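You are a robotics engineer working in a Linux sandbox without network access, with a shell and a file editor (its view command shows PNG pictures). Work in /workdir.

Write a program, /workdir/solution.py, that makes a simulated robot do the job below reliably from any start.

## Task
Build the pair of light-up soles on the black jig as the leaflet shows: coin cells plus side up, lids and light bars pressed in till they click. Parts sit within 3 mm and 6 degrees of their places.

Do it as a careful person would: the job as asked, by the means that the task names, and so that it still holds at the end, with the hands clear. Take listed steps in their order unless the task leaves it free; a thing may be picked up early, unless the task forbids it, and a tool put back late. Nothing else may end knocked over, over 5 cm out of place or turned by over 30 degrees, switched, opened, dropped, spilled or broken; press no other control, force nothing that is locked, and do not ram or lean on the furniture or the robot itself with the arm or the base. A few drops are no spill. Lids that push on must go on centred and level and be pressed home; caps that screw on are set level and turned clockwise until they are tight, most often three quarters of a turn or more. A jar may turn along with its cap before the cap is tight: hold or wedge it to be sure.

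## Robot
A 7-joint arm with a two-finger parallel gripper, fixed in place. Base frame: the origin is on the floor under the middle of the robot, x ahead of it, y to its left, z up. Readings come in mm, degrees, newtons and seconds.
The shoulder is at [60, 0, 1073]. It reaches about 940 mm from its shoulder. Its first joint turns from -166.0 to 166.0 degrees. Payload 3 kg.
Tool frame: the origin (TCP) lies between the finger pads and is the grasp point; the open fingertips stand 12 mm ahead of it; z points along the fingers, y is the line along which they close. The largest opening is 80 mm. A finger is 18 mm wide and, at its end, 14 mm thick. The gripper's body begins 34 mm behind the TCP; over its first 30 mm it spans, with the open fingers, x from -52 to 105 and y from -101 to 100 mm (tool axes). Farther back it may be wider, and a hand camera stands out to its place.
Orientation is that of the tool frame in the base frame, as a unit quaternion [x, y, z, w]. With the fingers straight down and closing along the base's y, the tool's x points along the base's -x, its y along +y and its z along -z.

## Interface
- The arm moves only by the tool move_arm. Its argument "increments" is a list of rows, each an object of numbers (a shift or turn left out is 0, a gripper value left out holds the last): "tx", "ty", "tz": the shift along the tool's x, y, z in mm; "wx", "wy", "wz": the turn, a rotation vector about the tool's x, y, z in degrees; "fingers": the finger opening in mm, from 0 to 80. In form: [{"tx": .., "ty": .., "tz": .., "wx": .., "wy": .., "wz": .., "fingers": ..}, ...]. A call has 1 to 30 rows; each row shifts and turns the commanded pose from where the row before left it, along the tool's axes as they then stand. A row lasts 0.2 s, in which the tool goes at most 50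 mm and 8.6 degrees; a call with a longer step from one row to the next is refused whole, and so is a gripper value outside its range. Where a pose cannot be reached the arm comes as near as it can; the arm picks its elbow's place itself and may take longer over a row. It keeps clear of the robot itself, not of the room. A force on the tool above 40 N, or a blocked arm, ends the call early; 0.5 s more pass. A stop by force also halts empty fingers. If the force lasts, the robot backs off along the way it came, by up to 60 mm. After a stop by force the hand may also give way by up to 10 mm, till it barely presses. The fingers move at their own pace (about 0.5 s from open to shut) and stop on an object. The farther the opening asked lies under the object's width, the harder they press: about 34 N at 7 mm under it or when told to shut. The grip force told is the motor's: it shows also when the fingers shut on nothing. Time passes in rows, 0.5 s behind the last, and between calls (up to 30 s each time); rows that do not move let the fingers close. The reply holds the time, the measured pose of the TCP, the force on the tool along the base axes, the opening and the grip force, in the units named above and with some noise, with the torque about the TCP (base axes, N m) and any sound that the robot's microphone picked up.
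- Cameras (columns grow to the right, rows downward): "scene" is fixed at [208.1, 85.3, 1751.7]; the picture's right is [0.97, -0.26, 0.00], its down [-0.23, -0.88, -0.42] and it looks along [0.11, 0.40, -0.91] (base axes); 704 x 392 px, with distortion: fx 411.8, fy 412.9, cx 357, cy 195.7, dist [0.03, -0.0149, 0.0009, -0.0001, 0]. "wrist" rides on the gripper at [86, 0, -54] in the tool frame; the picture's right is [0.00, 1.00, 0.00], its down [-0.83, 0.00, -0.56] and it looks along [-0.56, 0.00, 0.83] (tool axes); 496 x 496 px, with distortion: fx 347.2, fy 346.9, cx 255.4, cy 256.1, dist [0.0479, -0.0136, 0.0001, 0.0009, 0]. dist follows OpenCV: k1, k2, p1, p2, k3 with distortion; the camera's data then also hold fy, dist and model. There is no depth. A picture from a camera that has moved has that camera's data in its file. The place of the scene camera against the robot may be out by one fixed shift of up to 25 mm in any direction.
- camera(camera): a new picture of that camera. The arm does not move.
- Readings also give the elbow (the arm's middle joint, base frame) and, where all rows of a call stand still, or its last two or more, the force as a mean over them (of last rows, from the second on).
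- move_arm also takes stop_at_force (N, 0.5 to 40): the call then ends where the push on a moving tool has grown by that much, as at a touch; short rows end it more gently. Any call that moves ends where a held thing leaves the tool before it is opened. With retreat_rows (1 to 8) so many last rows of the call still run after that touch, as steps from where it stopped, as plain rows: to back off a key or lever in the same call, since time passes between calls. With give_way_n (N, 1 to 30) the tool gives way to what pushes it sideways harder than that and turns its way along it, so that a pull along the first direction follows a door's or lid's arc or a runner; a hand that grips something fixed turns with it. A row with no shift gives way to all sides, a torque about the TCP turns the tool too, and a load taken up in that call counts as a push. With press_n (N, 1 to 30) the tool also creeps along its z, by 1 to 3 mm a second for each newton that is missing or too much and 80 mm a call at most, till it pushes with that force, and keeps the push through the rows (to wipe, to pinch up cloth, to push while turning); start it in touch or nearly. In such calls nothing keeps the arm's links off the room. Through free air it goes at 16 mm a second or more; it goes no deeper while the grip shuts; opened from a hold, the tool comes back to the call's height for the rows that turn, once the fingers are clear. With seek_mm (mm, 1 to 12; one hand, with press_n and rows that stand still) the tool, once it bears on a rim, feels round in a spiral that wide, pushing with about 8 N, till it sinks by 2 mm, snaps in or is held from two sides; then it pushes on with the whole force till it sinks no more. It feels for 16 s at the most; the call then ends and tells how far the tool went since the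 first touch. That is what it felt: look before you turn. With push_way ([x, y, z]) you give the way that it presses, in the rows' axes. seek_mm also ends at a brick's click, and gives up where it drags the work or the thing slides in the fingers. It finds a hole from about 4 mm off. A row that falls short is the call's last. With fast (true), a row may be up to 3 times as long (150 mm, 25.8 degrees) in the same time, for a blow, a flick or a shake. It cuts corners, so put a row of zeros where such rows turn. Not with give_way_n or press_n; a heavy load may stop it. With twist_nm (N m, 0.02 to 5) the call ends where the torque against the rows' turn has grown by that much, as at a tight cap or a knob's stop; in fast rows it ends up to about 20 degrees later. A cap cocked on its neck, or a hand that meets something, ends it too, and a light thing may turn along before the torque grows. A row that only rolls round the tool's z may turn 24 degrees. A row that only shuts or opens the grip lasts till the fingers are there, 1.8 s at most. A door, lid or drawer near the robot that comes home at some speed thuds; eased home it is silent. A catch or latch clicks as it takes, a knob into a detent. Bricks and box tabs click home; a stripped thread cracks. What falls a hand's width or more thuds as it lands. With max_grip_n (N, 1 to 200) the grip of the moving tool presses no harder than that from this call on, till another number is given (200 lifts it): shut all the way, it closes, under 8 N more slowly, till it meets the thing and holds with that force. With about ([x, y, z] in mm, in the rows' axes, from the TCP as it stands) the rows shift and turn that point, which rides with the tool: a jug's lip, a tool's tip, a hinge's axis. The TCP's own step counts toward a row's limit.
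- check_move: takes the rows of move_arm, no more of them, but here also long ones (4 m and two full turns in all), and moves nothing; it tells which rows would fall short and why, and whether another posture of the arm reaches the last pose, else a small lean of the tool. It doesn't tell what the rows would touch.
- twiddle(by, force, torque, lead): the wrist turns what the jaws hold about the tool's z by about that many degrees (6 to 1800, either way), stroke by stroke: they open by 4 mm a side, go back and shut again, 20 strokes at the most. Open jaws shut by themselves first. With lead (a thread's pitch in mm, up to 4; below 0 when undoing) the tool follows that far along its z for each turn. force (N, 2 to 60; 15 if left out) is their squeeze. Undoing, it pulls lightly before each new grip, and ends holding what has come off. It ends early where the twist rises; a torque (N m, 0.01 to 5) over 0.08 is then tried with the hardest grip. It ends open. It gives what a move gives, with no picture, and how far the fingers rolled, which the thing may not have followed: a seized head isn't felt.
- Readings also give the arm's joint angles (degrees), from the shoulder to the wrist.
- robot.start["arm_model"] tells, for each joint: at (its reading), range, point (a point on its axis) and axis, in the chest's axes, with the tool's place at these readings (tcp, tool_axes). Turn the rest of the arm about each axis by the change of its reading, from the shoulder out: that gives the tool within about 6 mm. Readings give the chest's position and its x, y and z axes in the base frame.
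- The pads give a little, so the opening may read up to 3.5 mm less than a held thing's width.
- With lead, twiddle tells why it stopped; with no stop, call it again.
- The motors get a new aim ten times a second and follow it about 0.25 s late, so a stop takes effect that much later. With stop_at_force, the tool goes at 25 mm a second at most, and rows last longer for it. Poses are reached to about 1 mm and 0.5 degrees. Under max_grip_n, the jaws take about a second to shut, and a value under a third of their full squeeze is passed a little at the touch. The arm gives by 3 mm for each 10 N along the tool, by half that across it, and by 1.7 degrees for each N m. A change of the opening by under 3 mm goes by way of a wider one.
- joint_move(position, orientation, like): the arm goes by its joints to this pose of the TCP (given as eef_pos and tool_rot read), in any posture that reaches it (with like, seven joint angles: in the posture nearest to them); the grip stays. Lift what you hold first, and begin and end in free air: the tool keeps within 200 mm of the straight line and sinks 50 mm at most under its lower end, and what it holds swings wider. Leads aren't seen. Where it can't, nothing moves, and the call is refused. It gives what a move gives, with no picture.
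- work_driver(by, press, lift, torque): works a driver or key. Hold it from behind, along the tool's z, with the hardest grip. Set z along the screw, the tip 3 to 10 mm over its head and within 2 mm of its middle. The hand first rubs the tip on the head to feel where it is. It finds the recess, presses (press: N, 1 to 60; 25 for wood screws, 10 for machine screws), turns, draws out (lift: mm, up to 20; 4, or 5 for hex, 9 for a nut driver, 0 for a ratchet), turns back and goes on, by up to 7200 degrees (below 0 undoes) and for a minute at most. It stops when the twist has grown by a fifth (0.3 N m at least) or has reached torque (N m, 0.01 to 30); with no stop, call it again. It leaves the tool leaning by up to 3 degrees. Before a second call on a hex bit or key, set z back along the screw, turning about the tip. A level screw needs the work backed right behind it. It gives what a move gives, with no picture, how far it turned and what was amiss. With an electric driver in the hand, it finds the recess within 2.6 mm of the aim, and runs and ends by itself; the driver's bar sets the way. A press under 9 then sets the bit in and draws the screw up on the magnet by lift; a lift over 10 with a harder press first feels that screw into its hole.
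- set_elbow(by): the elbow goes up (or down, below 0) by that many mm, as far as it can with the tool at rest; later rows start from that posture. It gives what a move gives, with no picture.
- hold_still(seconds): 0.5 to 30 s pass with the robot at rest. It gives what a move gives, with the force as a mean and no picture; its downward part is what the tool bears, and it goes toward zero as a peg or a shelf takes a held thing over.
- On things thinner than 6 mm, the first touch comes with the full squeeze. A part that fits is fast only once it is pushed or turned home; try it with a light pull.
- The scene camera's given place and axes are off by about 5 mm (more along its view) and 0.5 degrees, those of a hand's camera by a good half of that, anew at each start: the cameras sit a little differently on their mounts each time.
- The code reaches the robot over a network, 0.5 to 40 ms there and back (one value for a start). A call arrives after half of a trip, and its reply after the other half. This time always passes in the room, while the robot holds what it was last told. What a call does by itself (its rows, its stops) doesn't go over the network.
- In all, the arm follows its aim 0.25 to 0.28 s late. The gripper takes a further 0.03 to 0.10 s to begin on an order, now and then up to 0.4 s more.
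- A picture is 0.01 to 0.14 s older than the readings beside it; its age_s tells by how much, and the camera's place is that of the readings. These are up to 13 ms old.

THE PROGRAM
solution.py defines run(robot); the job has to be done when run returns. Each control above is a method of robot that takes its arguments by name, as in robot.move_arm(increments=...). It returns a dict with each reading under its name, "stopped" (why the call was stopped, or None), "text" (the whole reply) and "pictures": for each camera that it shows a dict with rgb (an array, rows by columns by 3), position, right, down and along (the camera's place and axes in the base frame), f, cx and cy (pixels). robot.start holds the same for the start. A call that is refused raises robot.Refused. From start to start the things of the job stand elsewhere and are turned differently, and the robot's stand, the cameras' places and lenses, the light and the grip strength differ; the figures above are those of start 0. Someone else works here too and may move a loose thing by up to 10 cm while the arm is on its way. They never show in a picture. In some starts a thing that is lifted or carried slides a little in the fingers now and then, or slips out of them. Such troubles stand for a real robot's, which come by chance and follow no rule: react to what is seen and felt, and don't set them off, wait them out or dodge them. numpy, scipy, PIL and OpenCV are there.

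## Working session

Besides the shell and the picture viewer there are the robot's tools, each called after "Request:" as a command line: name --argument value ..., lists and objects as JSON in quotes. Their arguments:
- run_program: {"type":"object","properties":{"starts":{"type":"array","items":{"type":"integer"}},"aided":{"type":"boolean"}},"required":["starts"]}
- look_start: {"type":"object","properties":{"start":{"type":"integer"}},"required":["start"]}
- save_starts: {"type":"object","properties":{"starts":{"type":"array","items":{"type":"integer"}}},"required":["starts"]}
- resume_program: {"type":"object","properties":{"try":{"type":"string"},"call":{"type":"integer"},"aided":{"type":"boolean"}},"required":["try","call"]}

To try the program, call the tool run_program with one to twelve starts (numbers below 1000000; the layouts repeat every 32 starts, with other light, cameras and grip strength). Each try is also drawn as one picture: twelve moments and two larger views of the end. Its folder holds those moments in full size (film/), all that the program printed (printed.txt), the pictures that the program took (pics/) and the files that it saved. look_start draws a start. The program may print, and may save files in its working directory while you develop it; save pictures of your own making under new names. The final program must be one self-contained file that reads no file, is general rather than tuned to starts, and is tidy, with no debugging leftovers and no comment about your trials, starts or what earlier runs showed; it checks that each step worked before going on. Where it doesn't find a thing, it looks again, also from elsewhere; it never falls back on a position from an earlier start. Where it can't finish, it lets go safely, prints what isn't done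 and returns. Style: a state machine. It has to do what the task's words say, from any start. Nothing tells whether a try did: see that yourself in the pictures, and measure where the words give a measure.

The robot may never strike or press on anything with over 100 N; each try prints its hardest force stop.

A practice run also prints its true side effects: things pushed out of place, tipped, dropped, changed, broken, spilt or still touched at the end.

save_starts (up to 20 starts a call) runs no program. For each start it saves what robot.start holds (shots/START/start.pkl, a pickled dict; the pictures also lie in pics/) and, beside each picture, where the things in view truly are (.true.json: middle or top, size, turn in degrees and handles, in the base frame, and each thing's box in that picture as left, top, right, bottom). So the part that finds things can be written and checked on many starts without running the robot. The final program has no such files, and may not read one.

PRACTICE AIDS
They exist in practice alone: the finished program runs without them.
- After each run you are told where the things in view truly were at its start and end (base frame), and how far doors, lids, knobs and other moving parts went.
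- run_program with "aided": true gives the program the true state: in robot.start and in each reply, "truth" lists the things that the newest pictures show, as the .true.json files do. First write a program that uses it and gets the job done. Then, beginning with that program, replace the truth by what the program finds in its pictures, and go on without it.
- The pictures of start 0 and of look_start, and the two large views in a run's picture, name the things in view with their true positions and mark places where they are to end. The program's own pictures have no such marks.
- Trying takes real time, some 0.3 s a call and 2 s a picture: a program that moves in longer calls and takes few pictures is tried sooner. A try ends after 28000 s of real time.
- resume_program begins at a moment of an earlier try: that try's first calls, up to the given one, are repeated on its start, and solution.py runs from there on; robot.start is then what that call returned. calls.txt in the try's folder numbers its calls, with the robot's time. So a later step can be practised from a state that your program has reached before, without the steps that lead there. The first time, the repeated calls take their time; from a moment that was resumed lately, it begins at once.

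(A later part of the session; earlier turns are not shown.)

```bash
cd /workdir && sed -n 1,420p src/h_job.py
```

```text
# ---------------------------------------------------------------- the job

ROUGH_JIG_HEIGHT = 750.0
HOVER, CARRY_HEIGHT = 58.0, 50.0
HOPS = ((0, 0), (0, 0.5), (0, -0.4), (-0.7, 0), (0.7, 0), (0, 1.2), (0, -1.2), (-0.7, 0.7), (0.7, 0.7),
        (0, 2.2), (0, -2.2), (1.7, 0), (-1.7, 0))
MOST_STATES = 120


class GiveUp(Exception):
    """The job cannot go on."""


class Setback(Exception):
    """The step in hand went wrong and has to be taken up anew."""


def level_axes(pose):
    return level((0, 0, 0), yaw_of(pose))[:3, :3]


class Job:
    """The state machine. A state is a method that returns the next one.

    part: the part being worked on; held: its pose in the tool's frame while it is in the fingers.
    clues: places where it may be if it is lost; shunned: grasps of it that have failed.
    touches: how much higher than the pictures told the fingers have felt the parts built in so far.
    """

    def __init__(self, robot):
        self.robot, self.arm = robot, Arm(robot)
        self.plan = leaflet()
        self.steps = list(self.plan)
        self.room = self.table_tint = None
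        self.views = []
        self.part = self.grasp = self.held = self.turn = None
        self.clues, self.shunned = [], []
        self.touches = []
        self.inspections = [30, -45, 60, 0]

    def run(self):
        state = self.locate_jig
        try:
            while state:
                if self.steps:
                    self.step.effort += 1
                    if self.step.effort > MOST_STATES:
                        raise GiveUp(f"the {self.step.name} would not go in")
                try:
                    state = state()
                except Setback as trouble:
                    print(f"{self.step.name}: {trouble}")
                    note("!!", trouble)
                    state = self.recover
        except (GiveUp, self.robot.Refused) as reason:
            self.withdraw()
            print(f"Stopped: {reason}. Not done: {', '.join(step.name for step in self.steps) or 'the last check'}.")

    # ---- the step in hand

    @property
    def step(self):
        return self.steps[0]

    @property
    def base(self):
        return self.step.on.part if self.step.on else self.room.jig

    @property
    def seat(self):
        return self.base.pose @ self.step.offset

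    @property
    def seated_tool(self):
        """The tool's pose with the held part on its seat."""
        return self.seat @ self.turn @ inverse(self.held)

    # ---- moving and looking

    def route(self, goal, fingers):
        arm = self.arm
        if self.room is None or self.room.bench is None:
            return arm.arc(arm.aim, goal)
        if self.held is None:
            return self.room.route(goal, max(arm.opening, fingers or 0))
        return self.room.route(goal, arm.opening, apply(self.held, self.part.kind.hull[::3]), 25)

    def travel(self, goal, fingers=None):
        arm = self.arm
        if self.held is None:
            arm.raise_elbow()
        for last in (False, True):
            path = [arm.aim] + self.route(goal, fingers)
            stopped = arm.follow(path[1:], fingers)
            self.check_hold(path)
            if not stopped:
                return
            if last or stopped != FELL_SHORT:
                raise (Setback if self.room and self.room.parts and self.steps else GiveUp)(stopped)
            arm.unwind(ROUGH_JIG_HEIGHT + SAFE_HEIGHT)

    def rise(self, height):
        """Brings the fingertips, or the foot of what they hold, up to a height over the table."""
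        arm = self.arm
        low = arm.aim[2, 3] - FINGERTIP if self.held is None else self.part.kind.lowest(arm.aim @ self.held)
        if low < self.room.table + height - 1:
            arm.ease(shifted(arm.aim, (self.room.table + height - low) * UP), step=10)

    def check_hold(self, path=()):
        """Raises a setback if the part has left the fingers, which shows a few rows late on a path."""
        if self.held is not None and abs(self.arm.opening + 1 - self.grasp.width) > min(3.5, 0.6 * self.grasp.width):
            tool = self.arm.tool
            if path:
                tool = path[max(0, np.argmin([np.linalg.norm(pose - tool) for pose in path]) - 2)]
            self.clues.insert(0, apply(tool @ self.held, self.part.kind.middle))
            if self.arm.opening < 1.5:
                self.held = None
            raise Setback("it slipped from the fingers" if self.held is None else "it turned in the fingers")

    def release(self):
        self.part.pose, self.held = self.arm.tool @ self.held, None
        self.clues.insert(0, self.part.middle)
        self.arm.let_go()

    def look(self):
        view = self.arm.look()
        if self.table_tint is not None:
            view.sort_colours(self.table_tint)
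        return view

    def look_at(self, target, *ways):
        """Pictures of a place, one for each (turn, slant, distance) that can be had."""
        views = []
        for way in ways:
            pose = self.room.vantage(target, *way)
            if pose is not None:
                self.travel(pose, fingers=80)
                views.append(self.look())
        return views

    def shades(self, kind, middle):
        """The boxes of the parts that may hide one of this kind at this point."""
        return [(part.pose, part.kind.low, part.kind.high - UP * (part.kind is CASE)) for part in self.room.parts
                if 1 < np.linalg.norm(part.middle - middle) < part.kind.radius + kind.radius + 30]

    def track(self, part, views):
        """Brings a resting part's pose up to date; returns whether the pictures show it there."""
        kind = part.kind
        shape = kind.seated if part.base else kind.shape
        shades = self.shades(kind, part.middle) if shape is kind.shape else []
        if self.held is not None:
            shades.append((views[0].tool @ self.held, self.part.kind.low - 1, self.part.kind.high + 1))
        slack = (1.5, 1.5, 0.02, 0.02, 0.02, 3 if shape is kind.shape and kind.period else 0.01)
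        guesses = [part.pose] + search(shape, [part.pose], lattice(3, 0, 0.75), views, shades)
        pose, support = max((fit(shape, guess, views, slack, (3, 2, 1.5), shades=shades) for guess in guesses),
                            key=lambda result: result[1])
        if support < 0.7 and shape is kind.shape and not kind.is_sole:
            pose, support = max((pose, support), fit(shape.silhouette(), pose, views, slack, (2, 1.5), shades=shades),
                                key=lambda result: result[1])
        note("track", kind, pose, support, (inverse(part.pose) @ pose)[:2, 3], yaw_of(inverse(part.pose) @ pose))
        seen = support > (0.55 if kind.period else 0.45)
        if seen:
            self.room.relocate(part, pose)
        return seen

    def track_sole(self, view):
        """Follows the sole being worked on, which has some play between the jig's pins."""
        for part in self.base.stack:
            if part.kind.is_sole and unit(view.eye - self.seat[:3, 3])[2] > 0.5:
                self.track(part, [view])

    def has_slid(self, view):
        """Brings the held part's pose up to date; returns whether it has moved much in the fingers."""
        kind, before = self.part.kind, self.held
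        self.held = inverse(view.tool) @ follow_in_hand(kind, view.tool @ before, view)
        change = inverse(before) @ self.held
        slid = np.linalg.norm(apply(change, kind.middle) - kind.middle) > 2 or np.linalg.norm(turn_of(change)) > 4
        note("!! slid" if slid else "in hand", kind, view.tool @ self.held, apply(self.held, kind.middle) - apply(before, kind.middle), turn_of(self.held @ inverse(before)))
        return slid

    # ---- states: getting to know the table

    def locate_jig(self):
        arm = self.arm
        home = at_height(arm.aim, max(arm.aim[2, 3], ROUGH_JIG_HEIGHT + 340))
        arm.move(home, fingers=80)
        for swing in (0, -55, -110, 40):
            self.travel(level(arm.shoulder, swing) @ level(-arm.shoulder) @ home)
            views = [View(picture) for picture in self.robot.start["pictures"].values()] if swing == 0 else [arm.overview(), arm.look()]
            jig, score = max((find_jig(view, ROUGH_JIG_HEIGHT) for view in views), key=lambda result: result[1])
            if score > 0.3:
                self.room = Room(arm, jig)
                self.views = self.look_at(jig[:3, 3], (0, 25, 420))
                jig, score = find_jig(self.views[0], ROUGH_JIG_HEIGHT) if self.views else (None, 0)
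            if score > 0.3:
                self.room, view = Room(arm, jig), self.views[0]
                ring = np.vstack([rectangle(JIG_SIDE + more, JIG_SIDE + more, step=4)[0] for more in (30, 50, 70)])
                ring = apply(self.room.jig.pose, lifted(ring, 0))
                self.table_tint = np.median(view.colours(view.project(ring[view.sees(ring)]), view.tint), 0)
                view.sort_colours(self.table_tint)
                return self.survey
        raise GiveUp("the jig is nowhere to be seen")

    def sweep(self, turn=0, slant=10):
        """Pictures of the table round the jig."""
        return [view for x, y in ((290, -130), (290, 130), (0, 130), (0, -150), (-290, -130), (-290, 130))
                for view in self.look_at(apply(self.room.jig.pose, (x, y, 0)), (turn, slant, 390))]

    def survey(self):
        self.views += self.sweep()
        self.room.chart(self.views)
        for x, y in ((-470, 110), (-470, -150), (470, -150), (470, 110)):
            place = apply(self.room.jig.pose, (x, y, 0))
            if self.room.bench.edge_distance(place) > 0:
                self.views += self.look_at(place, (0, 5, 390))
        return self.calibrate_camera

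    def calibrate_camera(self):
        arm, jig = self.arm, shifted(self.room.jig.pose, JIG_THICK * UP)
        for more in (0, 25):
            views = self.look_at(jig[:3, 3], *[(turn, slant, distance + more) for turn, slant, distance in (
                (0, 10, 250), (-85, 34, 220), (-40, 50, 190), (0, 40, 170), (45, 50, 190), (90, 34, 220), (125, 12, 250))])
            arm.learn_mount()
            found, arm.mount_error, misfit = calibrate(self.views[:1] + views, shifted(jig, arm.reading_shift))
            note("calibrated", misfit, found[:3, 3] - arm.reading_shift)
            if misfit < 0.25:
                self.views = [arm.correct(view) for view in self.views + views]
                self.room = Room(arm, shifted(found, -arm.reading_shift))
                return self.take_stock
        raise GiveUp("the hand camera's pictures of the jig do not agree")

    def take_stock(self):
        """Lists the parts on the table; while some are missing, looks it over from another side."""
        room = self.room
        for other_side in ((55, 26), (-55, 26), None):
            views = [view for view in self.views if view.eye[2] > room.table + 240]
            room.parts = [Part(kind, pose) for kind, count in KIT.items()
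                          for pose in identify(kind, views, room.jig.pose, 520)[:count]]
            complete = len(room.parts) == sum(KIT.values())
            room.parts += [Part(CELL, shifted(part.pose, POST_TOP * UP)) for part in room.parts if part.kind is BOARD]
            room.chart(self.views)
            note("stock" if complete or not other_side else "!! short", len(room.parts))
            if complete or not other_side:
                return self.choose
            self.views += self.sweep(*other_side)

    # ---- states: one step of the leaflet

    def choose(self):
        loose = [part for part in self.room.parts if part.kind is self.step.kind and not part.built_in]
        loose.sort(key=lambda part: gap(part.pose, self.seat))
        for part in [self.part] if self.part in loose else loose:
            self.part, self.clues = part, [part.middle]
            self.grasp = choose_grasp(self.room, part, self.seat, self.base, self.shunned)
            if self.grasp:
                note("==", self.step.name, self.part.pose[:3, 3], "pitch", 180 - tilt_of(part.pose @ self.grasp.tool), "twist", self.arm.twist(self.part.pose @ self.grasp.tool), "width", self.grasp.width)
                return self.approach
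        if not loose:
            return self.seek
        self.step.misses += 1
        raise (Setback if self.step.misses < 3 else GiveUp)(f"the fingers cannot get at the {self.step.kind.name}")

    def approach(self):
        part, planned = self.part, self.part.pose
        self.travel(self.arm.drawn_in(shifted(planned @ self.grasp.tool, HOVER * UP)), fingers=self.grasp.opening)
        if not self.track(part, [self.look()]):
            raise Setback("it is not where it was")
        moved = gap(planned, part.pose) > 4 or abs(yaw_of(part.pose @ inverse(planned))) > 6
        return self.choose if moved else self.pick

    def pick(self):
        arm, part = self.arm, self.part
        tool = part.pose @ self.grasp.tool
        self.shunned.append(tool)
        arm.ease(shifted(tool, 26 * UP), step=8)
        if arm.home_in(shifted(tool, 5 * UP), 0.8, step=4, stop_at_force=4.0):
            raise Setback("the hand met something on its way down")
        arm.ease(tool, step=2.5, stop_at_force=4.0)
        if arm.tool[2, 3] - tool[2, 3] > 0.1 * part.kind.size[2]:
            arm.ease(shifted(tool, -0.2 * UP), stop_at_force=4.0)
        note("at", (inverse(tool) @ arm.tool)[:3, 3])
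        arm.grip(0)
        if abs(arm.opening + 1 - self.grasp.width) > min(2.5, 0.5 * self.grasp.width):
            arm.grip(self.grasp.opening)
            raise Setback("the fingers did not get it")

        # The fingers centre and square the part, and may squeeze it up a little.
        view, planned = self.look(), self.grasp.held
        self.held = shifted(planned, (inverse(view.tool) @ tool)[:3, 3] * (1, 0, 1))
        pose, axes = view.tool @ self.held, level_axes(view.tool)
        lean = 2.5 if tilt_of(part.pose) > 1 or not part.kind.period else 0.1
        slack = (1, 0.7, 0.3, lean, lean, 1.5) if part.kind.is_sole else (0.25, 0.03, 0.7, lean, lean, 0.3)
        raised = search(part.kind.shape, [pose], np.outer(np.arange(-1, 3.1, 0.25), UP), [view])[0]
        fits = [fit(part.kind.shape, guess, [view], slack, (3, 2, 1.5), axes) for guess in (pose, raised)]
        pose, support = fits[int(fits[1][1] > fits[0][1] + 0.12)]
        if support > 0.5:
            self.held = inverse(view.tool) @ pose
        note("gripped", part.kind, pose, arm.opening, support, self.held[:3, 3] - planned[:3, 3])
        self.room.parts.remove(part)
        part.base = None
        if self.near_seat(part.pose):
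            # It only needs shifting, and a lid that has caught its case must not draw it out.
            self.turn = level((0, 0, 0), round(yaw_of(inverse(self.seat) @ part.pose) / (part.kind.period or 1)) * (part.kind.period or 1))
            self.shunned.pop()
            return self.insert
        self.rise(max(CARRY_HEIGHT, part.kind.lowest(part.pose) - self.room.table + 15))
        self.check_hold()
        self.shunned.pop()
        return self.carry

    def carry(self):
        ways = seatings(self.room, self.part.kind, self.held, self.grasp.width, self.seat, self.base)
        if not ways:
            return self.set_down
        self.turn = inverse(self.seat) @ ways[0][1]
        self.travel(at_height(ways[0][1], self.room.table + CARRY_HEIGHT) @ inverse(self.held))
        view = self.look()
        if self.has_slid(view):
            return self.carry
        self.track_sole(view)
        return self.insert

    def insert(self):
        """Lowers the part into its place; where it meets a rim, lifts it and tries a little aside."""
        arm, part, step = self.arm, self.part, self.step
        arm.heard = ""
        arm.ease(shifted(self.seated_tool, (step.depth + 4) * UP))
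        for aside in HOPS:
            self.check_hold()
            view = self.look()
            if self.has_slid(view):
                self.rise(CARRY_HEIGHT)
                return self.carry
            self.track_sole(view)
            tool = shifted(self.seated_tool, level_axes(self.seat) @ (*aside, 0))
            # The fingertips stop short of a deep pocket's rim, and the part drops the rest of the way.
            foot = protrusion(self.held, min(self.grasp.width + 2 * FINGER_THICK, self.base.kind.size[0]))
            short = max(step.rim - foot + np.clip(foot / 2, 0.3, 0.7), -2.0 * step.clicks)
            blocked = False
            for height in sorted({step.depth + 1, max(step.rim + 1, 3)}, reverse=True):
                blocked = blocked or arm.home_in(shifted(tool, max(height, short) * UP), 0.35, step=1.5, stop_at_force=3.5)
            blocked = blocked or arm.ease(shifted(tool, short * UP), step=1, give=2.0, stop_at_force=5.0)
            self.check_hold()
            left = arm.tool[2, 3] - tool[2, 3] - max(short, 0)
            note("down", (inverse(self.seat) @ arm.tool @ self.held)[:3, 3], "left", left, bool(blocked), np.array(arm.reading["contact_force"]), arm.heard)
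            if arm.heard or left < 1.2:
                self.release()
                arm.ease(shifted(arm.aim, 25 * UP), step=10)
                self.room.parts.append(part)
                return self.check
            note("!! hop")
            arm.ease(shifted(arm.aim, 2.5 * UP))
        self.rise(CARRY_HEIGHT)
        return self.set_down

    def near_seat(self, pose):
        """Whether a part lies upright at its seat, if not yet all the way in."""
        miss, period = inverse(self.seat) @ pose, self.step.kind.period
        return (np.hypot(*miss[:2, 3]) < 3 and miss[2, 3] < self.step.depth + 1 and tilt_of(miss) < 11
                and (not period or abs(wrap(yaw_of(miss), period)) < 6))

    def pressing_pose(self):
        """The tool's pose with the shut fingers on the seated part."""
        kind = self.step.kind
        top = (0, kind.grip_y, max(kind.size[2], self.step.depth) + FINGERTIP)
        return min((self.seat @ hand_pose(top, heading) for heading in (90, 270)),
                   key=lambda pose: abs(self.arm.twist(pose) - EASY_TWIST))

    def hover(self):
        """Brings the shut fingers over the seat and returns a picture from there."""
        self.travel(shifted(self.pressing_pose(), 45 * UP), fingers=0)
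        view = self.look()
        self.track_sole(view)
        return view

    def check(self):
        part, step = self.part, self.step
        part.pose, part.base = self.seat, self.base
        view = self.hover()
        if not self.track(part, [view]) or (part.kind is CELL and not looks_right(CELL, part.pose, [view])):
            raise Setback("it does not lie in its place")
        step.placings += 1
        if part.kind.is_sole and gap(part.pose, self.seat) > (1.4 if step.placings < 3 else 2.4):
            return self.choose
        if gap(part.pose, self.seat) > 2.5:
            raise Setback("it lies beside its place")
        return self.press

    def press(self):
        arm, part, step, tool = self.arm, self.part, self.step, self.pressing_pose()
        arm.ease(shifted(tool, 10 * UP), step=10)
        arm.ease(shifted(tool, -3 * UP), step=1.5, stop_at_force=3.0)
        usual, margin = (np.median(self.touches), 0.8) if self.touches else (0.0, 1.5)
        for force in (12.0, 25.0) if step.clicks else (4.0, 10.0):
            arm.follow([arm.aim] * 4, rest=0, press_n=force)
            proud = arm.tool[2, 3] - tool[2, 3] - usual
            note("pressed", force, proud, arm.heard)
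            if proud > 4 or (proud < margin and (arm.heard or force > 20 or not step.clicks)):
                break
        arm.ease(shifted(tool, 25 * UP), step=10)
        if not -2 < proud < margin:
            step.jammed = True
            raise Setback("it does not go home")
        self.touches.append(usual + proud)
        if part.kind is not CASE and not part.kind.is_sole:
            part.pose = self.seat
        part.base, part.built_in, step.part = self.base, True, part
        self.steps.pop(0)
        self.part, self.clues, self.shunned = None, [], []
        return self.choose if self.steps else self.inspect

    def inspect(self):
        """A last look at all that shows of the work; what is out of place is done again."""
        room, turn = self.room, self.inspections.pop()
        views = self.look_at(room.jig.middle + SOLE_TOP * UP, (turn + 40, 20, 250), (turn, 8, 260))
        for step in self.plan:
            part = step.part
            seat = (step.on.part if step.on else room.jig).pose @ step.offset
            if step.kind in (CASE, CELL):
                continue
```

```bash
cd /workdir && sed -n 420,580p src/h_job.py; cat dev/x_pad.py dev/x_flip.py dev/clumsy.py dev/debug.py dev/rec.py dev/sum.sh
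```

```text
                continue
            seen = self.track(part, views)
            note("final", step.name, (inverse(seat) @ part.pose)[:2, 3])
            if seen and gap(part.pose, seat) < 2.4:
                continue
            self.steps, self.part, self.clues = [step], part, [part.middle]
            if not self.inspections or (step.kind.is_sole and not seen):
                raise GiveUp(f"the last look does not show the {step.name} in its place")
            return self.centre_sole if step.kind.is_sole else self.recover
        print("Both soles are built.")
        return None

    def centre_sole(self):
        """Slides a built sole, which the work on it has shifted, back onto its outline."""
        arm, sole = self.arm, self.part
        grasp = choose_grasp(self.room, sole, self.seat, self.base)
        if grasp:
            tool = sole.pose @ grasp.tool
            note("!! centre sole")
            self.travel(shifted(tool, 45 * UP), fingers=grasp.opening)
            if not arm.home_in(tool, 0.5, step=4, stop_at_force=4.0):
                arm.grip(0)
                arm.home_in(at_height(self.seat @ grasp.tool, arm.aim[2, 3]), 0.4, step=1, stop_at_force=8.0)
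                self.room.relocate(sole, self.seat)
                arm.let_go()
            self.rise(CARRY_HEIGHT)
        self.steps = []
        return self.inspect

    # ---- states: when something has gone amiss

    def set_down(self):
        """Lays the held part on a free spot of the table, to be taken anew."""
        arm, room, kind = self.arm, self.room, self.part.kind
        self.check_hold()
        tool = free_spot(room, kind, self.held, arm.opening)
        if tool is None:
            raise GiveUp(f"there is no room to lay the {kind.name} down")
        note("!! set down", tool[:3, 3], 180 - tilt_of(tool))
        self.travel(shifted(tool, 40 * UP))
        self.lay_down()
        self.clues = self.clues[:1]
        return self.choose if self.examine(self.part.middle, self.part.pose) else self.seek

    def lay_down(self):
        """Lowers what is held till it touches, and lets go."""
        arm = self.arm
        arm.ease(at_height(arm.aim, self.room.table), step=2, stop_at_force=3.0)
        self.release()
        self.rise(CARRY_HEIGHT)

    def recover(self):
        room, part = self.room, self.part
        self.rise(CARRY_HEIGHT)
        if self.held is not None:
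            self.grasp.width = self.arm.opening + 1
            return self.set_down
        if part in room.parts:
            gone = (part, room.board_under(part) if part.kind is CELL else None)
            room.parts = [other for other in room.parts if other not in gone]
        return self.seek

    def seek(self):
        """Looks for a part that is not among the known ones: at the clues first, then all over the table."""
        room = self.room
        clues = self.clues or [room.jig.middle]
        others = [place for place in apply(room.jig.pose, grid(range(-440, 441, 220), (-190, 0, 190), (0,)))
                  if room.bench.edge_distance(place + 60 * unit(room.jig.middle - place)) > 0]
        searched = []
        for place in clues + sorted(others, key=lambda place: np.linalg.norm(place - clues[0])):
            place = np.array([*place[:2], room.table])
            if all(np.linalg.norm(place - other) > 70 for other in searched):
                searched.append(place)
                views = self.look_for_part(place, (-45, 26, 280), (0, 6, 290), (50, 26, 280))
                if views and any(self.examine(middle) for middle in self.sightings(views, place, 170)):
                    jammed, self.step.jammed = self.step.jammed, False
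                    if jammed or not self.near_seat(self.part.pose):
                        return self.choose
                    self.hover()
                    return self.press
        raise GiveUp(f"no {self.step.kind.name} is to be found")

    def look_for_part(self, target, *ways):
        """Pictures in which the known parts no longer count as having the missing one's colour."""
        views, kind = self.look_at(target, *ways), self.step.kind
        for view in views:
            for part in self.room.parts:
                if kind.colour and part.kind.colour == kind.colour:
                    view.paint(view.masks[kind.colour], apply(part.pose, part.kind.hull), 0)
        return views

    def sightings(self, views, place, half):
        """The middles at which pictures of a place may show the missing part, the likeliest first."""
        room, kind = self.room, self.step.kind
        table = level((*place[:2], room.table))
        if kind is CELL:
            room.parts += [Part(BOARD, pose) for pose in identify(BOARD, views, table, half)
                           if room.board_under(Part(CELL, pose)) is None]
        rated = [(score, apply(pose, kind.middle)) for z in (0, 10, 21, 32) if kind.colour
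                 for score, pose in spots(kind, views, shifted(table, z * UP), half)]
        if kind in (CELL, CASE):
            # Their colours do not set them off from the jig.
            places = apply(table, lattice(half, 0, 1.5 if kind is CELL else 2.5))
            places[:, 2] = room.ground(places)
            places = places[(places[:, 2] > room.table) | (kind is CELL)]
            for middle in comb(kind, views, places) if len(places) else ():
                pose, support = locate(kind, views, middle)
                if support > 0.55:
                    rated.append((support - 0.2, apply(pose, kind.middle)))
        known = [part for part in room.parts if part.kind.colour == kind.colour]
        tried = []
        for score, middle in sorted(rated, key=lambda pair: -pair[0]):
            if (all(part.distance(middle) > 3 for part in known) and all(np.linalg.norm(middle - other) > 25 for other in tried)
                    and room.bench.distance(np.array([*middle[:2], room.table + 30])) > 0
                    and room.bench.edge_distance(middle) > 0 and middle[2] > room.ground(middle) - 8 and len(tried) < 4):
                tried.append(middle)
                note("sighting", score, apply(inverse(room.jig.pose), middle))
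                yield middle

    def examine(self, middle, expected=None):
        """Takes a close look at a place; if the missing part is there, it becomes the one being worked on."""
        room, kind = self.room, self.step.kind
        distance = 150 + 1.2 * kind.radius
        views = self.look_for_part(middle, (55, 35, distance), (0, 10, distance + 20), (-55, 35, distance))
        shades = self.shades(kind, middle)
        middle = next(self.sightings(views, middle, kind.radius + 30), middle) if views else middle
        pose, support = fit(kind.seated, self.seat, views, (1, 1, 0.5, 0.5, 0.5, 1), (3, 2, 1.5),
                            shades=shades if kind.seated is kind.shape else ())
        if gap(self.seat, frame(middle)) > 6 or support < 0.85 or not looks_right(kind, pose, views):
            pose, support = locate(kind, views, middle, shades, expected)
        if support < 0.8:
            pose, support = locate(kind, views, middle, shades, expected, leaning=True)
        note("examined", support, *([apply(inverse(room.jig.pose) @ pose, kind.middle), tilt_of(pose)] if support else []))
        if support < 0.6 or any(part.kind is kind and part.built_in and part.distance(apply(pose, kind.middle)) < 2.5
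                                for part in room.parts):
            return False
        self.part = Part(kind, settle(kind, pose, support, views, room.ground(apply(pose, kind.middle)), shades))
        note("found", apply(inverse(room.jig.pose), self.part.middle), tilt_of(self.part.pose))
        room.parts = [part for part in room.parts if part.kind is not kind or part.built_in
                      or np.linalg.norm(part.middle - self.part.middle) > 6] + [self.part]
        if room.bench.distance(self.part.middle) < 2:
            room.bench.clear(self.part)
        return True

    def withdraw(self):
        """Ends the work early: lays down what is held and lifts the hand clear."""
        if self.held is not None:
            self.lay_down()
        if self.room:
            self.rise(2 * CARRY_HEIGHT)


def run(robot):
    Job(robot).run()

def _replies(d):
    out={}
    with open(d+'/replies.pk','rb') as f:
        while True:
            try: n,k,kw,o=_pk.load(f)
            except Exception: break
            if n==0: return o
def note(*a): pass
def run(robot):
    d='/workdir/runs/019_start92'
    robot=Rec(robot); st=robot.start; robot.start=_replies(d); arm=Arm(robot); arm.reading=st; arm.aim=arm.tool
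    jig,arm.mount,arm.mount_error,arm.reading_shift=_pk.load(open(d+'/cal.pk','rb'))
    pose=level((204.9,555,jig[2,3]-10))
    np.set_printoptions(suppress=True,precision=1)
    for force in (200,14,7):
      for gz in (1.5,2.5,4,5.5,7):
        for rep in (0,1):
            head=arm.bearing(pose[:3,3])+20+25*rep
            tool=hand_pose(pose[:3,3]+(0,0,gz+12),head)
            arm.follow(arm.arc(arm.aim,shifted(tool,45*UP)),fingers=48,max_grip_n=force)
            v=arm.look(); g=search(PAD.shape,[pose],lattice(3,0,0.75),[v])[0]
            pose,s0=fit(PAD.shape,g,[v],(1.5,1.5,.02,.02,.02,.01),(3,2,1.5))
            tool=hand_pose(pose[:3,3]+(0,0,gz+12),head)
            arm.ease(shifted(tool,20*UP),step=8); arm.home_in(shifted(tool,5*UP),0.8,step=4); arm.ease(tool,step=2.5)
            arm.grip(0); arm.send([{'tz':0.0}]*3); v=arm.look(); ax=level_axes(v.tool)
            p0=shifted(pose,ax[:,1]*((v.tool[:3,3]-pose[:3,3])@ax[:,1]))
            gs=[p0,search(PAD.shape,[p0],np.outer(np.arange(-1,4,.25),UP),[v])[0]]
            p,s=max((fit(PAD.shape,g,[v],(0.2,0.03,2,4,4,0.1),(4,3,2,1.5),ax) for g in gs),key=lambda r:r[1])
            t=min((t for t in robot.last['truth'] if 'pad' in t['name']),key=lambda t:np.linalg.norm(t['centre']-pose[:3,3]))
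            print('F',force,'gz',gz,'open',arm.opening,'sup %.2f'%s,'move',(apply(p,PAD.middle)-apply(p0,PAD.middle))@ax,'turn',turn_of(p@inverse(p0))@ax,'true tilt',t['tilt'],t['centre'][2],file=open('x.txt','a'))
            arm.let_go(); arm.ease(shifted(tool,20*UP),step=8)

def note(*a): print(*a)
def run(robot):
    robot=Rec(robot); job=Job(robot); arm=job.arm
    job.travel(at_height(arm.aim,1090),80)
    t=np.array([147.,434,745]); b=arm.bearing(t)
    job.travel(arm.view_pose(t,b,10,400))
    for p in (arm.view_pose(t,b,10,197),arm.view_pose(t,b-55,35,177),hand_pose((159,425,815),b+61,32),hand_pose((159,425,800),b+61,32),hand_pose((330,490,830),b-20,-30),
       arm.view_pose(t,b,10,197),arm.view_pose(t,b-55,35,177),hand_pose((159,425,815),b+61,32),arm.view_pose(t,b+55,35,177),arm.view_pose(t,b,10,197)):
        job.travel(p); print(arm.reaches(p),round(arm.bend(p)),arm.reading['joint angles'])

class Rec(Rec):
    """stress test: drops held parts now and then"""
    job=None; rng=None; plans={}
    def move_arm(s,**kw):
        go=Rec.__getattr__(s,'move_arm'); job=s.job; rows=kw['increments']
        if s.rng is None: s.rng=np.random.default_rng(int(s.start['pictures']['wrist']['rgb'].sum()))
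        if job.held is None or 'stop_at_force' in kw or len(rows)<3 or 'fingers' in rows[0]: return go(**kw)
        plan=s.plans.setdefault(job.step.name,[s.rng.choice([0,1,2,99],p=[.13,.3,.12,.45]) if job.step.kind is not CELL else s.rng.choice([0,1,2],p=[.3,.5,.2])])
        plan[0]-=1
        if plan[0]!=-1: return go(**kw)
        i=s.rng.integers(1,len(rows)); rows=[dict(r) for r in rows[:i+2]]; rows[i]['fingers']=min(80,job.arm.opening+7)
        out=go(**{**kw,'increments':rows}); go(increments=[{'tz':0.0}]); out=go(increments=[{'fingers':0.0},{'tz':0.0}])
        note('DROP')
        return {**out,'stopped':'dropped'}
_init=Job.__init__
def _init2(s,robot): _init(s,robot); robot.job=s
Job.__init__=_init2

_notes = None
def note(*a):
    def f(x):
        if isinstance(x, Kind): return x.name
        if isinstance(x, np.ndarray): return '[' + ' '.join('%.1f' % v for v in x.ravel()) + ']'
        return '%.2f' % x if isinstance(x, (float, np.floating)) else str(x)
    if not _notes: return
    P = [x for x in a if isinstance(x, np.ndarray) and x.shape == (4, 4)]
    if P: _pk.dump((_notes[1].n, a[0], a[1].name, P[0]), _notes[2]); _notes[2].flush()
    print(_notes[1].n, *[f(x) for x in a if not any(x is p for p in P)], file=_notes[0], flush=True)
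def run(robot):
    global _notes
    robot = Rec(robot); _notes = (open('steps.txt', 'w'), robot, open('poses.pk', 'wb')); job = Job(robot)
    try: job.run()
    finally:
        a = job.arm
        if job.room: _pk.dump((shifted(job.room.jig.pose, 10 * UP), a.mount, a.mount_error, a.reading_shift), open('cal.pk', 'wb'))
import pickle as _pk
class Rec:
    """dev wrapper: logs calls and saves pictures"""
    def __init__(s, r):
        s.r = r; s.start = r.start; s.Refused = r.Refused; s.n = 0; s.log = open('log.txt', 'w'); s.all = open('replies.pk', 'wb')
        _pk.dump((0, 'start', {}, r.start), s.all)
    def __getattr__(s, k):
        def f(**kw):
            out = getattr(s.r, k)(**kw); s.n += 1; s.last = out
            _pk.dump((s.n, k, kw, out), s.all); s.all.flush()
            if k != 'camera':
                t = ' | '.join(l for l in out['text'].splitlines() if not l.startswith(('chest', 'elbow', 'joints allow')))
                print(s.n, k, len(kw.get('increments', [])), {a: b for a, b in kw.items() if a != 'increments'}, t, file=s.log, flush=True)
            else: print(s.n, 'camera', kw['camera'], file=s.log, flush=True)
            return out
        return f
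#!/bin/sh
# short account of each try of a run: troubles and the largest final offset
for d in /workdir/runs/$1_*; do echo "${d##*start}: $(awk '/ == /{s=$3" "$4; if($0~/in the left/)s=s"L"; if($0~/in the right/)s=s"R"} / !! /{if(s!=l)printf "[%s] ",s; l=s; $2=""; printf "%s; ",substr($0,1,28)} / final /{t=$0; sub(/.*\[/,"",t); sub(/\]/,"",t); split(t,a," "); h=sqrt(a[1]^2+a[2]^2); if(h>m)m=h} END{printf "max %.1f",m}' $d/steps.txt)"; done
```

```bash
cd /workdir && cat src/f_bench.py src/g_grasp.py
```

```text
# ---------------------------------------------------------------- room to move


class Part:
    """A part and where it is. base: the part that bears it, if any."""

    def __init__(self, kind, pose, base=None):
        self.kind, self.pose, self.base = kind, pose, base
        self.built_in = False

    @property
    def middle(self):
        return apply(self.pose, self.kind.middle)

    @property
    def stack(self):
        """The part and all that bear it."""
        return [self] + (self.base.stack if self.base else [])

    def distance(self, points, stretch=1.0):
        """From each point to the part; a gap above it counts stretch times."""
        local = apply(inverse(self.pose), points)
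        aside, beyond = self.kind.aside(local), np.maximum(local[..., 2] - self.kind.size[2], -local[..., 2])
        distance = np.hypot(np.maximum(aside, 0), np.maximum(beyond, 0)) + np.minimum(np.maximum(aside, beyond), 0)
        return np.maximum(distance, stretch * (points[..., 2] - apply(self.pose, self.kind.hull)[:, 2].max()))


def opened(mask, size):
    return cv2.morphologyEx(mask.astype(np.uint8), cv2.MORPH_OPEN, np.ones((size, size), np.uint8))


class Bench:
    """How high the other things on the table stand, carved from where pictures show its bare top."""

    HALF, SCALE = 720, 4.0
    LEVELS = (0, 8, 16, 26, 38, 52, 68, 90, 120, 160, 210, 280)
    SHEET_AREA, SHEET_SLOPE = 25000, 2.2

    def __init__(self, views, top, parts):
        self.top = top
        steps = np.arange(-self.HALF, self.HALF + 0.01, self.SCALE)
        self.cells = apply(top, lifted(np.stack(np.meshgrid(steps, steps), -1), 0))
        sights = [(view, self._clear_pixels(view, parts)) for view in views]
        solid = self._carve(np.ones(self.cells.shape[:2], bool), sights, 0)
        bare = cv2.connectedComponents(opened(~solid, 5))[1]
        table = (bare == bare[len(steps) // 2, len(steps) // 2]).astype(np.uint8)
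        cv2.fillConvexPoly(table, cv2.convexHull(cv2.findNonZero(table)), 1)
        self.inland = self._distances(table == 0)
        solid &= self.inland > 12

        # Large things behind the jig are leaflets, which lean back from their front edge.
        _, labels, stats, middles = cv2.connectedComponentsWithStats(solid.astype(np.uint8))
        is_sheet = ((stats[:, cv2.CC_STAT_AREA] * self.SCALE ** 2 > self.SHEET_AREA)
                    & (middles[:, 1] * self.SCALE - self.HALF > JIG_SIDE))
        sheets = solid & is_sheet[labels]
        solid &= ~sheets
        self.solids = []
        for z in self.LEVELS[:-1]:
            solid = self._carve(solid, sights, z)
            back = int(z / self.SHEET_SLOPE / self.SCALE)
            leaning = cv2.dilate(np.roll(sheets, back, 0).astype(np.uint8), np.ones((1, back // 4 * 2 + 1), np.uint8))
            self.solids.append(solid | (sheets & (leaning > 0)))
        self.asides = [self._distances(solid) for solid in self.solids]

    def clear(self, part):
        """Takes a part that has since been recognised out of the map."""
        elsewhere = np.linalg.norm((self.cells - part.middle)[..., :2], axis=2) > part.kind.radius + 8
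        self.solids = [solid & elsewhere for solid in self.solids]
        self.asides = [self._distances(solid) for solid in self.solids]

    @staticmethod
    def _clear_pixels(view, parts):
        pixels = view.masks["table"].copy()
        for part in parts:
            corners = apply(part.pose, grid(*zip(part.kind.low - 3, part.kind.high + 3)))
            view.paint(pixels, np.vstack([corners, part.middle]), 1)
        return opened(pixels, 5)

    def _carve(self, solid, sights, z):
        solid = solid.copy()
        for view, clear in sights:
            points = self.cells[solid] + z * UP
            solid[solid] = ~(view.sees(points) & (view.colours(view.project(points), clear) > 0.9))
        return opened(solid, 3) > 0

    def _distances(self, solid):
        return np.minimum(cv2.distanceTransform((~solid).astype(np.uint8), cv2.DIST_L2, 5), 200) * self.SCALE

    def _index(self, points):
        cell = np.round((apply(inverse(self.top), points)[..., :2] + self.HALF) / self.SCALE).astype(int)
        cell = np.clip(cell, 0, len(self.cells) - 1)
        return cell[..., 1], cell[..., 0]

    def distance(self, points):
        """From each point to the nearest of those things."""
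        index, z = self._index(points), points[..., 2] - self.top[2, 3]
        return np.min([np.hypot(aside[index], np.maximum(z - top, 0))
                       for aside, top in zip(self.asides, self.LEVELS[1:])], 0)

    def edge_distance(self, points):
        return self.inland[self._index(points)]


HAND_BODY = np.vstack([grid((-26, 0, 26), np.linspace(-101, 101, 15), (-35,)),
                       grid((-33, 33), np.linspace(-101, 101, 15), (-55, -100)),
                       grid((-52,), np.linspace(-45, 45, 7), (-45, -72, -100)),
                       grid((55, 75, 95), np.linspace(-30, 30, 5), (-47,)),
                       grid((70, 105), np.linspace(-30, 30, 5), (-58, -90)),
                       *[lifted(circle(110, step=20)[0], z) for z in (-135, -170, -210, -250, -290)]])
BODY_MARGIN, WRIST_RADIUS = 3.0, 65.0


def finger_points(opening):
    side = np.array([(x, opening / 2 + out, z) for x in (-9, 0, 9)
                     for out, z in ((0, 12), (7, 12), (14, 12), (15, 2), (19, -10), (24, -22), (27, -33))])
    return np.vstack([side, side * (1, -1, 1)])


class Room:
    """What is known of the table, and ways for the hand among it."""

    def __init__(self, arm, jig):
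        self.arm = arm
        self.jig = Part(JIG, shifted(jig, -JIG_THICK * UP))
        self.pins = [Part(PIN, jig @ level((x, y, 0))) for x, y in PINS]
        self.table = self.jig.pose[2, 3]
        self.parts = []
        self.bench = None

    def chart(self, views):
        self.bench = Bench(views, self.jig.pose, [self.jig] + self.parts)

    def relocate(self, part, pose):
        """Gives a part a new pose; what it bears goes along."""
        change = pose @ inverse(part.pose)
        for other in self.parts:
            if part in other.stack:
                other.pose = change @ other.pose

    def board_under(self, cell):
        return next((part for part in self.parts if part.kind is BOARD and gap(part.pose, cell.pose) < 6), None)

    def ground(self, points):
        """The height at which something comes to rest over each of these points."""
        height = np.full(points.shape[:-1], self.table)
        for part in [self.jig] + self.parts:
            local = apply(inverse(part.pose), points)
            tops = np.where(part.kind.aside(local) < 0, part.kind.size[2], -np.inf)
            if part.kind is BOARD:
                tops = np.where(np.linalg.norm(local[..., :2], axis=-1) < 5, POST_TOP, tops)
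            height = np.maximum(height, part.pose[2, 3] + tops)
        return height

    def distance(self, points, ignore=(), stretch=1.0):
        """From each point to the nearest thing on the table."""
        distance = self.bench.distance(points)
        for part in [self.jig] + self.pins + self.parts:
            near = np.linalg.norm(points - part.middle, axis=1) < part.kind.radius + 80
            if part not in ignore and near.any():
                distance[near] = np.minimum(distance[near], part.distance(points[near], stretch))
        return distance

    def clearance(self, poses, opening, ignore=(), load=np.zeros((0, 3)), working=False):
        """The least room round the hand in any of the poses.

        Fingers and load may touch what is in ignore. A working hand needs little room below it.
        """
        body = np.vstack([apply(pose, HAND_BODY) for pose in poses])
        tips = np.vstack([apply(pose, np.vstack([finger_points(opening), load])) for pose in poses])
        wrists = np.array([self.arm.wrist(pose) for pose in poses])
        over_table = 8 * (body[:, 2].min() - self.table - 0.5) if working else min(body[:, 2].min(), tips[:, 2].min()) - self.table
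        return min(over_table, self.distance(body).min() - BODY_MARGIN, self.bench.distance(wrists).min() - WRIST_RADIUS,
                   self.distance(tips, ignore, 20 if working else 1).min())

    def route(self, goal, opening, load=np.zeros((0, 3)), step=40.0):
        """Poses that lead to the goal: the most direct way with room to spare, else the roomiest."""
        arm, start = self.arm, self.arm.aim
        need = min(10, self.clearance([start, goal], opening, load=load) - 1)
        best = None
        for rise, draw in [(None, 0)] + [(r, d) for r in (0, 40, 100, 180, 280) for d in (0, 70, 160)]:
            if rise is None:
                legs = [(arm.arc, start, goal)]
            else:
                z = min(max(start[2, 3], goal[2, 3]) + rise, self.table + 420)
                a, b = (arm.drawn_in(at_height(pose, z), draw) for pose in (start, goal))
                legs = [(arm.line, start, a), (arm.arc, a, b), (arm.line, b, goal)]
            room = self.clearance([pose for way, a, b in legs for pose in way(a, b, 15)], opening, load=load)
            if best is None or room > best[0]:
                best = (room, legs)
            if room >= need:
                break
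        return [pose for way, a, b in best[1] for pose in way(a, b, step)]

    def vantage(self, target, turn, slant, distance):
        """A free pose that shows the target, near the one asked; turn counts from the arm's bearing."""
        changes = grid(np.arange(-120, 121, 20), np.arange(-24, 41, 8), (0, 40, 90, 160, 260))
        for more_turn, more_slant, farther in changes[np.argsort(abs(changes) @ (1, 1.5, 0.6), kind="stable")]:
            pose = self.arm.view_pose(target, self.arm.bearing(target) + turn + more_turn,
                                      slant + more_slant, distance + farther)
            if not (0 <= slant + more_slant <= 60 and self.arm.reaches(pose, 20)):
                continue
            if self.bench is None:
                if pose[2, 3] > self.table + SAFE_HEIGHT:
                    return pose
            else:
                sight = np.linspace(target, apply(pose, self.arm.mount[:3, 3]), 20)[3:]
                if self.clearance([pose], 80) > 12 and self.bench.distance(sight).min() > 0:
                    return pose
        return None


SAFE_HEIGHT = 290.0


# ---------------------------------------------------------------- grasps

PAD_POINTS = grid(np.linspace(-9, 9, 37), (0,), np.linspace(-6, FINGERTIP, 73))
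PAD_POINT_AREA = 0.125


class Grasp:
    """tool: the tool's pose in the part's frame; width: that of the part between the fingers.

    With a skew the hand is turned against a slim part, which swings square as the fingers shut;
    held is then the part's pose in the tool's frame.
    """

    def __init__(self, tool, width, skew=0):
        self.held, self.width, self.skew = inverse(tool), width, skew
        self.tool = about(apply(tool, (0, 0, 8)), level((0, 0, 0), skew)) @ tool if skew else tool
        self.opening = min(80.0, width + (18 if width > 50 else 10) + 0.45 * abs(skew))


def corner_grip(site, height, tip, pitch):
    """A grip with the fingertips so far over a part's foot, the patch where the pads touch centred on the site."""
    pose = hand_pose((0, 0, 0), 0, pitch)
    pads = apply(pose, PAD_POINTS)
    touching = pads[pads[:, 2] - pads[:, 2].min() + tip < height]
    return site @ shifted(pose, (-touching[:, 0].mean(), 0, tip - pads[:, 2].min() - height / 2))


def touch_area(kind, tool):
    """How much of a finger's pad lies against the part."""
    pads = apply(tool, PAD_POINTS) - kind.middle
    inside = (abs(pads) < kind.size / 2 - 0.3).all(1)
    if not kind.period:
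        inside &= np.linalg.norm(pads[:, :2], axis=1) < (kind.radius if abs(tool[2, 1]) > 0.5 else 4.5)
    return inside.sum() * PAD_POINT_AREA


def grasps(kind, pose, room_below):
    """The ways to take a part that lies like this, each with a cost."""
    up = pose[2, :3]
    if kind.period:
        axes = [((side, 0, 0), kind.grip_width, 0) for side in (-1, 1)]
        axes += [((0, side, 0), kind.size[1], 25) for side in (-1, 1) if kind.size[1] < 60]
    else:
        first = np.arctan2(up[0], -up[1])
        axes = [((np.cos(a), np.sin(a), 0), kind.grip_width, 0) for a in first + np.radians(np.arange(0, 360, 15))]
    axes += [((0, 0, side), kind.size[2], 25) for side in (-1, 1)]
    for axis, width, cost in axes:
        roll = np.degrees(np.arcsin(min(1, abs(up @ axis))))
        if roll > 32:
            continue
        site = frame(kind.middle + (0, kind.grip_y, 0))
        z = unit(up - (up @ axis) * np.array(axis))
        site[:3, :3] = np.c_[np.cross(axis, z), axis, z]
        flat = abs(z[2]) > 0.96
        for pitch in (*range(-52, 33, 4), 34):
            price = cost + abs(pitch) + 1.5 * roll
            if flat and (z[2] > 0 or kind is CELL):
                tip = max(kind.grip_z - 0.03 * abs(pitch), 0.5 - room_below)
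                for along in (0, -7, 7, -14, 14, -19, 19):
                    if along == 0 or (kind.period and abs(along) < abs(site[:3, 0]) @ kind.size - 24 < 30):
                        tool = corner_grip(site @ frame((along, 0, 0)), kind.size[2], tip, pitch)
                        for skew in (0, -15, 15, -28, 28, -40, 40) if width < 10 and abs(pitch) < 22 else (0,):
                            yield price + abs(along) ** 1.3 + 2.5 * abs(skew), Grasp(tool, width, skew)
            if up[2] < 0.999 or pitch == 0:
                for offset in grid((0, -5, 5), (0,), (4, 1.5, 0, -1.8, -4)):
                    tool = site @ hand_pose((0, 0, 0), 0, pitch) @ frame(offset - FINGERTIP * UP)
                    area = touch_area(kind, tool)
                    if area > 9:
                        yield price + 20 + abs(offset[0]) + 300 / area, Grasp(tool, width)


def protrusion(held, span=0.0):
    """How far a held part's foot stands out beyond the fingertips, taken over this span across both."""
    return apply(inverse(held), grid((-9, 9), (-span / 2, span / 2), (FINGERTIP,)))[:, 2].min()


def agreement(kind, pose, view):
    """How well a picture bears a held part's pose out; the part's colour beyond its outline counts against it."""
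    shapes = [kind.shape] if kind.is_sole else [kind.shape, kind.shape.silhouette()]
    support = max(fit(shape, pose, [view], (0.05, 0.05, 0.05, 0.2, 0.2, 0.2), (2, 1.5))[1] for shape in shapes)
    if kind.colour in (None, "white", "black"):
        return support
    outside = np.ones(view.size[::-1], np.uint8)
    view.paint(outside, apply(pose, kind.hull), 0)
    fringe = abs(cv2.distanceTransform(outside, cv2.DIST_L2, 3) - 4.5) < 2.5
    return support - 2 * view.masks[kind.colour][fringe].sum() / (fringe.sum() + 1)


def follow_in_hand(kind, pose, view):
    """A held part's pose as the picture shows it, for it may have slid or swung between the pads."""
    still = agreement(kind, pose, view)
    if still > 0.75:
        return pose
    axes, pivot = view.tool[:3, :3], apply(view.tool, (0, 0, FINGERTIP - 3))
    sight = unit(pivot - view.eye)
    shifts = (grid(np.arange(-9, 9.1, 0.5), range(-8, 9, 2) if kind.is_sole else (0,), (0,))
              @ np.array([np.cross(sight, axes[:, 1]), sight, axes[:, 1]]))
    guesses = [pose]
    for swing, count in ((8, 2), (44, 3)):
        swung = [about(pivot, frame(turn=angle * axes[:, 1])) @ pose for angle in range(-swing, swing + 1, 4)]
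        guesses += search(kind.shape, swung, shifts, [view])[:count]
    slack = (1.5, 0.5 if kind.is_sole else 0.05, 2.5, 1.5 if kind.period else 4, 4, 0.5)
    best = (still + 0.2, pose)
    for guess in guesses:
        moved = fit(kind.shape, guess, [view], slack, (4, 3, 2, 1.5), axes)[0]
        support = agreement(kind, moved, view)
        merit = support - 0.006 * np.linalg.norm(turn_of(moved @ inverse(pose)))
        if support > 0.65 and merit > best[0] and touch_area(kind, inverse(moved) @ view.tool) > 0:
            best = (merit, moved)
    return best[1]


def seatings(room, kind, held, width, seat, base):
    """The poses in which a held part can be put on a seat, each with its cost, the cheapest first."""
    if held[2, 2] > -0.5 or protrusion(held) < -1.2:
        return []
    turns = range(0, 360, kind.period) if kind.period else np.array([90, 270]) - yaw_of(inverse(held))
    found = []
    for turn in turns:
        pose = seat @ level((0, 0, 0), turn)
        tool = pose @ inverse(held)
        if room.arm.reaches(tool) and room.clearance([tool], width + RELEASE, base.stack, working=True) > 1:
            found.append((abs(room.arm.twist(tool) - EASY_TWIST) / 25, pose))
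    return sorted(found, key=lambda pair: pair[0])


def laying(kind, held, width):
    """How a held part is best laid on the table.

    Returns the quarter turns that it will still be from upright, and the tool's pose over the spot.
    """
    closing = held[1, :3]
    if abs(closing[2]) < 0.5:
        sides = [side * unit(np.cross(closing, UP)) for side in (-1, 1)]
    else:
        sides = [side * np.eye(3)[axis] for side in (-1, 1) for axis in (0, 1)]
    for rank, up in [(0, UP)] + [(1, side) for side in sides if abs(side) @ kind.size < 41 or not kind.period] + [(2, -UP)]:
        vertical = held[:3, :3] @ up
        if vertical[2] > -0.3:
            continue
        for short in (0, 3, 6, 9, 12):
            turn = turn_between(vertical, -UP)
            angle = np.linalg.norm(turn_of(turn))
            tool = hand_pose((0, 0, 0), 0) @ frame(turn=turn_of(turn) * max(0, 1 - short / max(angle, 1)))
            middle = apply(tool @ held, kind.middle)
            tool = shifted(tool, (-middle[0], -middle[1], -kind.lowest(tool @ held)))
            fall = max(0, -apply(tool, finger_points(width))[:, 2].min())
            if apply(tool, HAND_BODY)[:, 2].min() + fall > 1 and fall < (4 if kind is CELL and rank == 0 else 1.2):
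                return rank, shifted(tool, fall * UP)
    return 3, hand_pose((0, 0, max(FINGERTIP, -kind.lowest(hand_pose((0, 0, 0), 0) @ held))), 0)


def free_spot(room, kind, held, width):
    """The tool's pose for laying a held part on the bare table nearby, where it can well be taken again."""
    arm = room.arm
    rank, tool = laying(kind, held, width)
    laid, opening = tool @ held, max(width, kind.grip_width) + 10
    if rank == 1:
        # A part on its side is set upright by a grasp that leans toward its top.
        retake = hand_pose((0, 0, 22), np.degrees(np.arctan2(-laid[1, 2], -laid[0, 2])), 32)
    else:
        retake = hand_pose((0, 0, kind.grip_z + FINGERTIP), wrap(yaw_of(laid) + 90, 180) if kind.period else 0)
    spots = apply(room.jig.pose, lattice(500, 0, 20))
    spots = spots[room.bench.edge_distance(spots) > kind.radius + 25]
    reach = np.linalg.norm((spots - arm.shoulder)[:, :2], axis=1)
    space = room.distance(spots + UP) - kind.radius
    cost = (np.linalg.norm(spots - arm.aim[:3, 3], axis=1) + 12 * np.maximum(0, 35 - space)
            + 3 * np.maximum(0, abs(reach - 560) - 130))
    for spot in spots[space > 8][np.argsort(cost[space > 8])][:120]:
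        for twist in (0, 180, 30, -30, 150, 60, -60, 120, 90, -90):
            place = level(spot, arm.bearing(spot) + twist)
            poses = [place @ tool, place @ retake, shifted(place @ tool, 50 * UP)]
            if all(arm.reaches(pose, 20) for pose in poses) and room.clearance(poses, opening, working=True) > 4:
                return poses[0]
    return None


def choose_grasp(room, part, seat, base, shunned=()):
    """The best way to take a part for its seat: upright, with room, and unlike the shunned tool poses."""
    kind, arm = part.kind, room.arm
    options = []
    for cost, grasp in grasps(kind, part.pose, 5 * (kind is CELL and room.board_under(part) is not None)):
        tool = part.pose @ grasp.tool
        if arm.reaches(tool, 6) and apply(tool, finger_points(grasp.opening))[:, 2].min() > room.table + 0.15:
            tried = sum(np.linalg.norm(turn_of(inverse(other) @ tool)) < 25 and gap(other, tool) < 12 for other in shunned)
            cost += abs(arm.twist(tool) - EASY_TWIST) / 25 + 40 * tried + 15 * (not arm.reaches(tool))
            options.append((cost, tool, grasp))
    best = (np.inf, None)
    for cost, tool, grasp in sorted(options, key=lambda option: option[0]):
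        if cost >= best[0]:
            break
        space = room.clearance([shifted(tool, z * UP) for z in (0, 25, 55)], grasp.opening, [part], working=True)
        if space > 0.3:
            ends = seatings(room, kind, grasp.held, grasp.width, seat, base)
            cost += ends[0][0] if ends else 60 + 150 * laying(kind, grasp.held, grasp.width)[0]
            cost += 0.6 * max(0, 8 - space) ** 2
            if cost < best[0]:
                best = (cost, grasp)
    return best[1]
```

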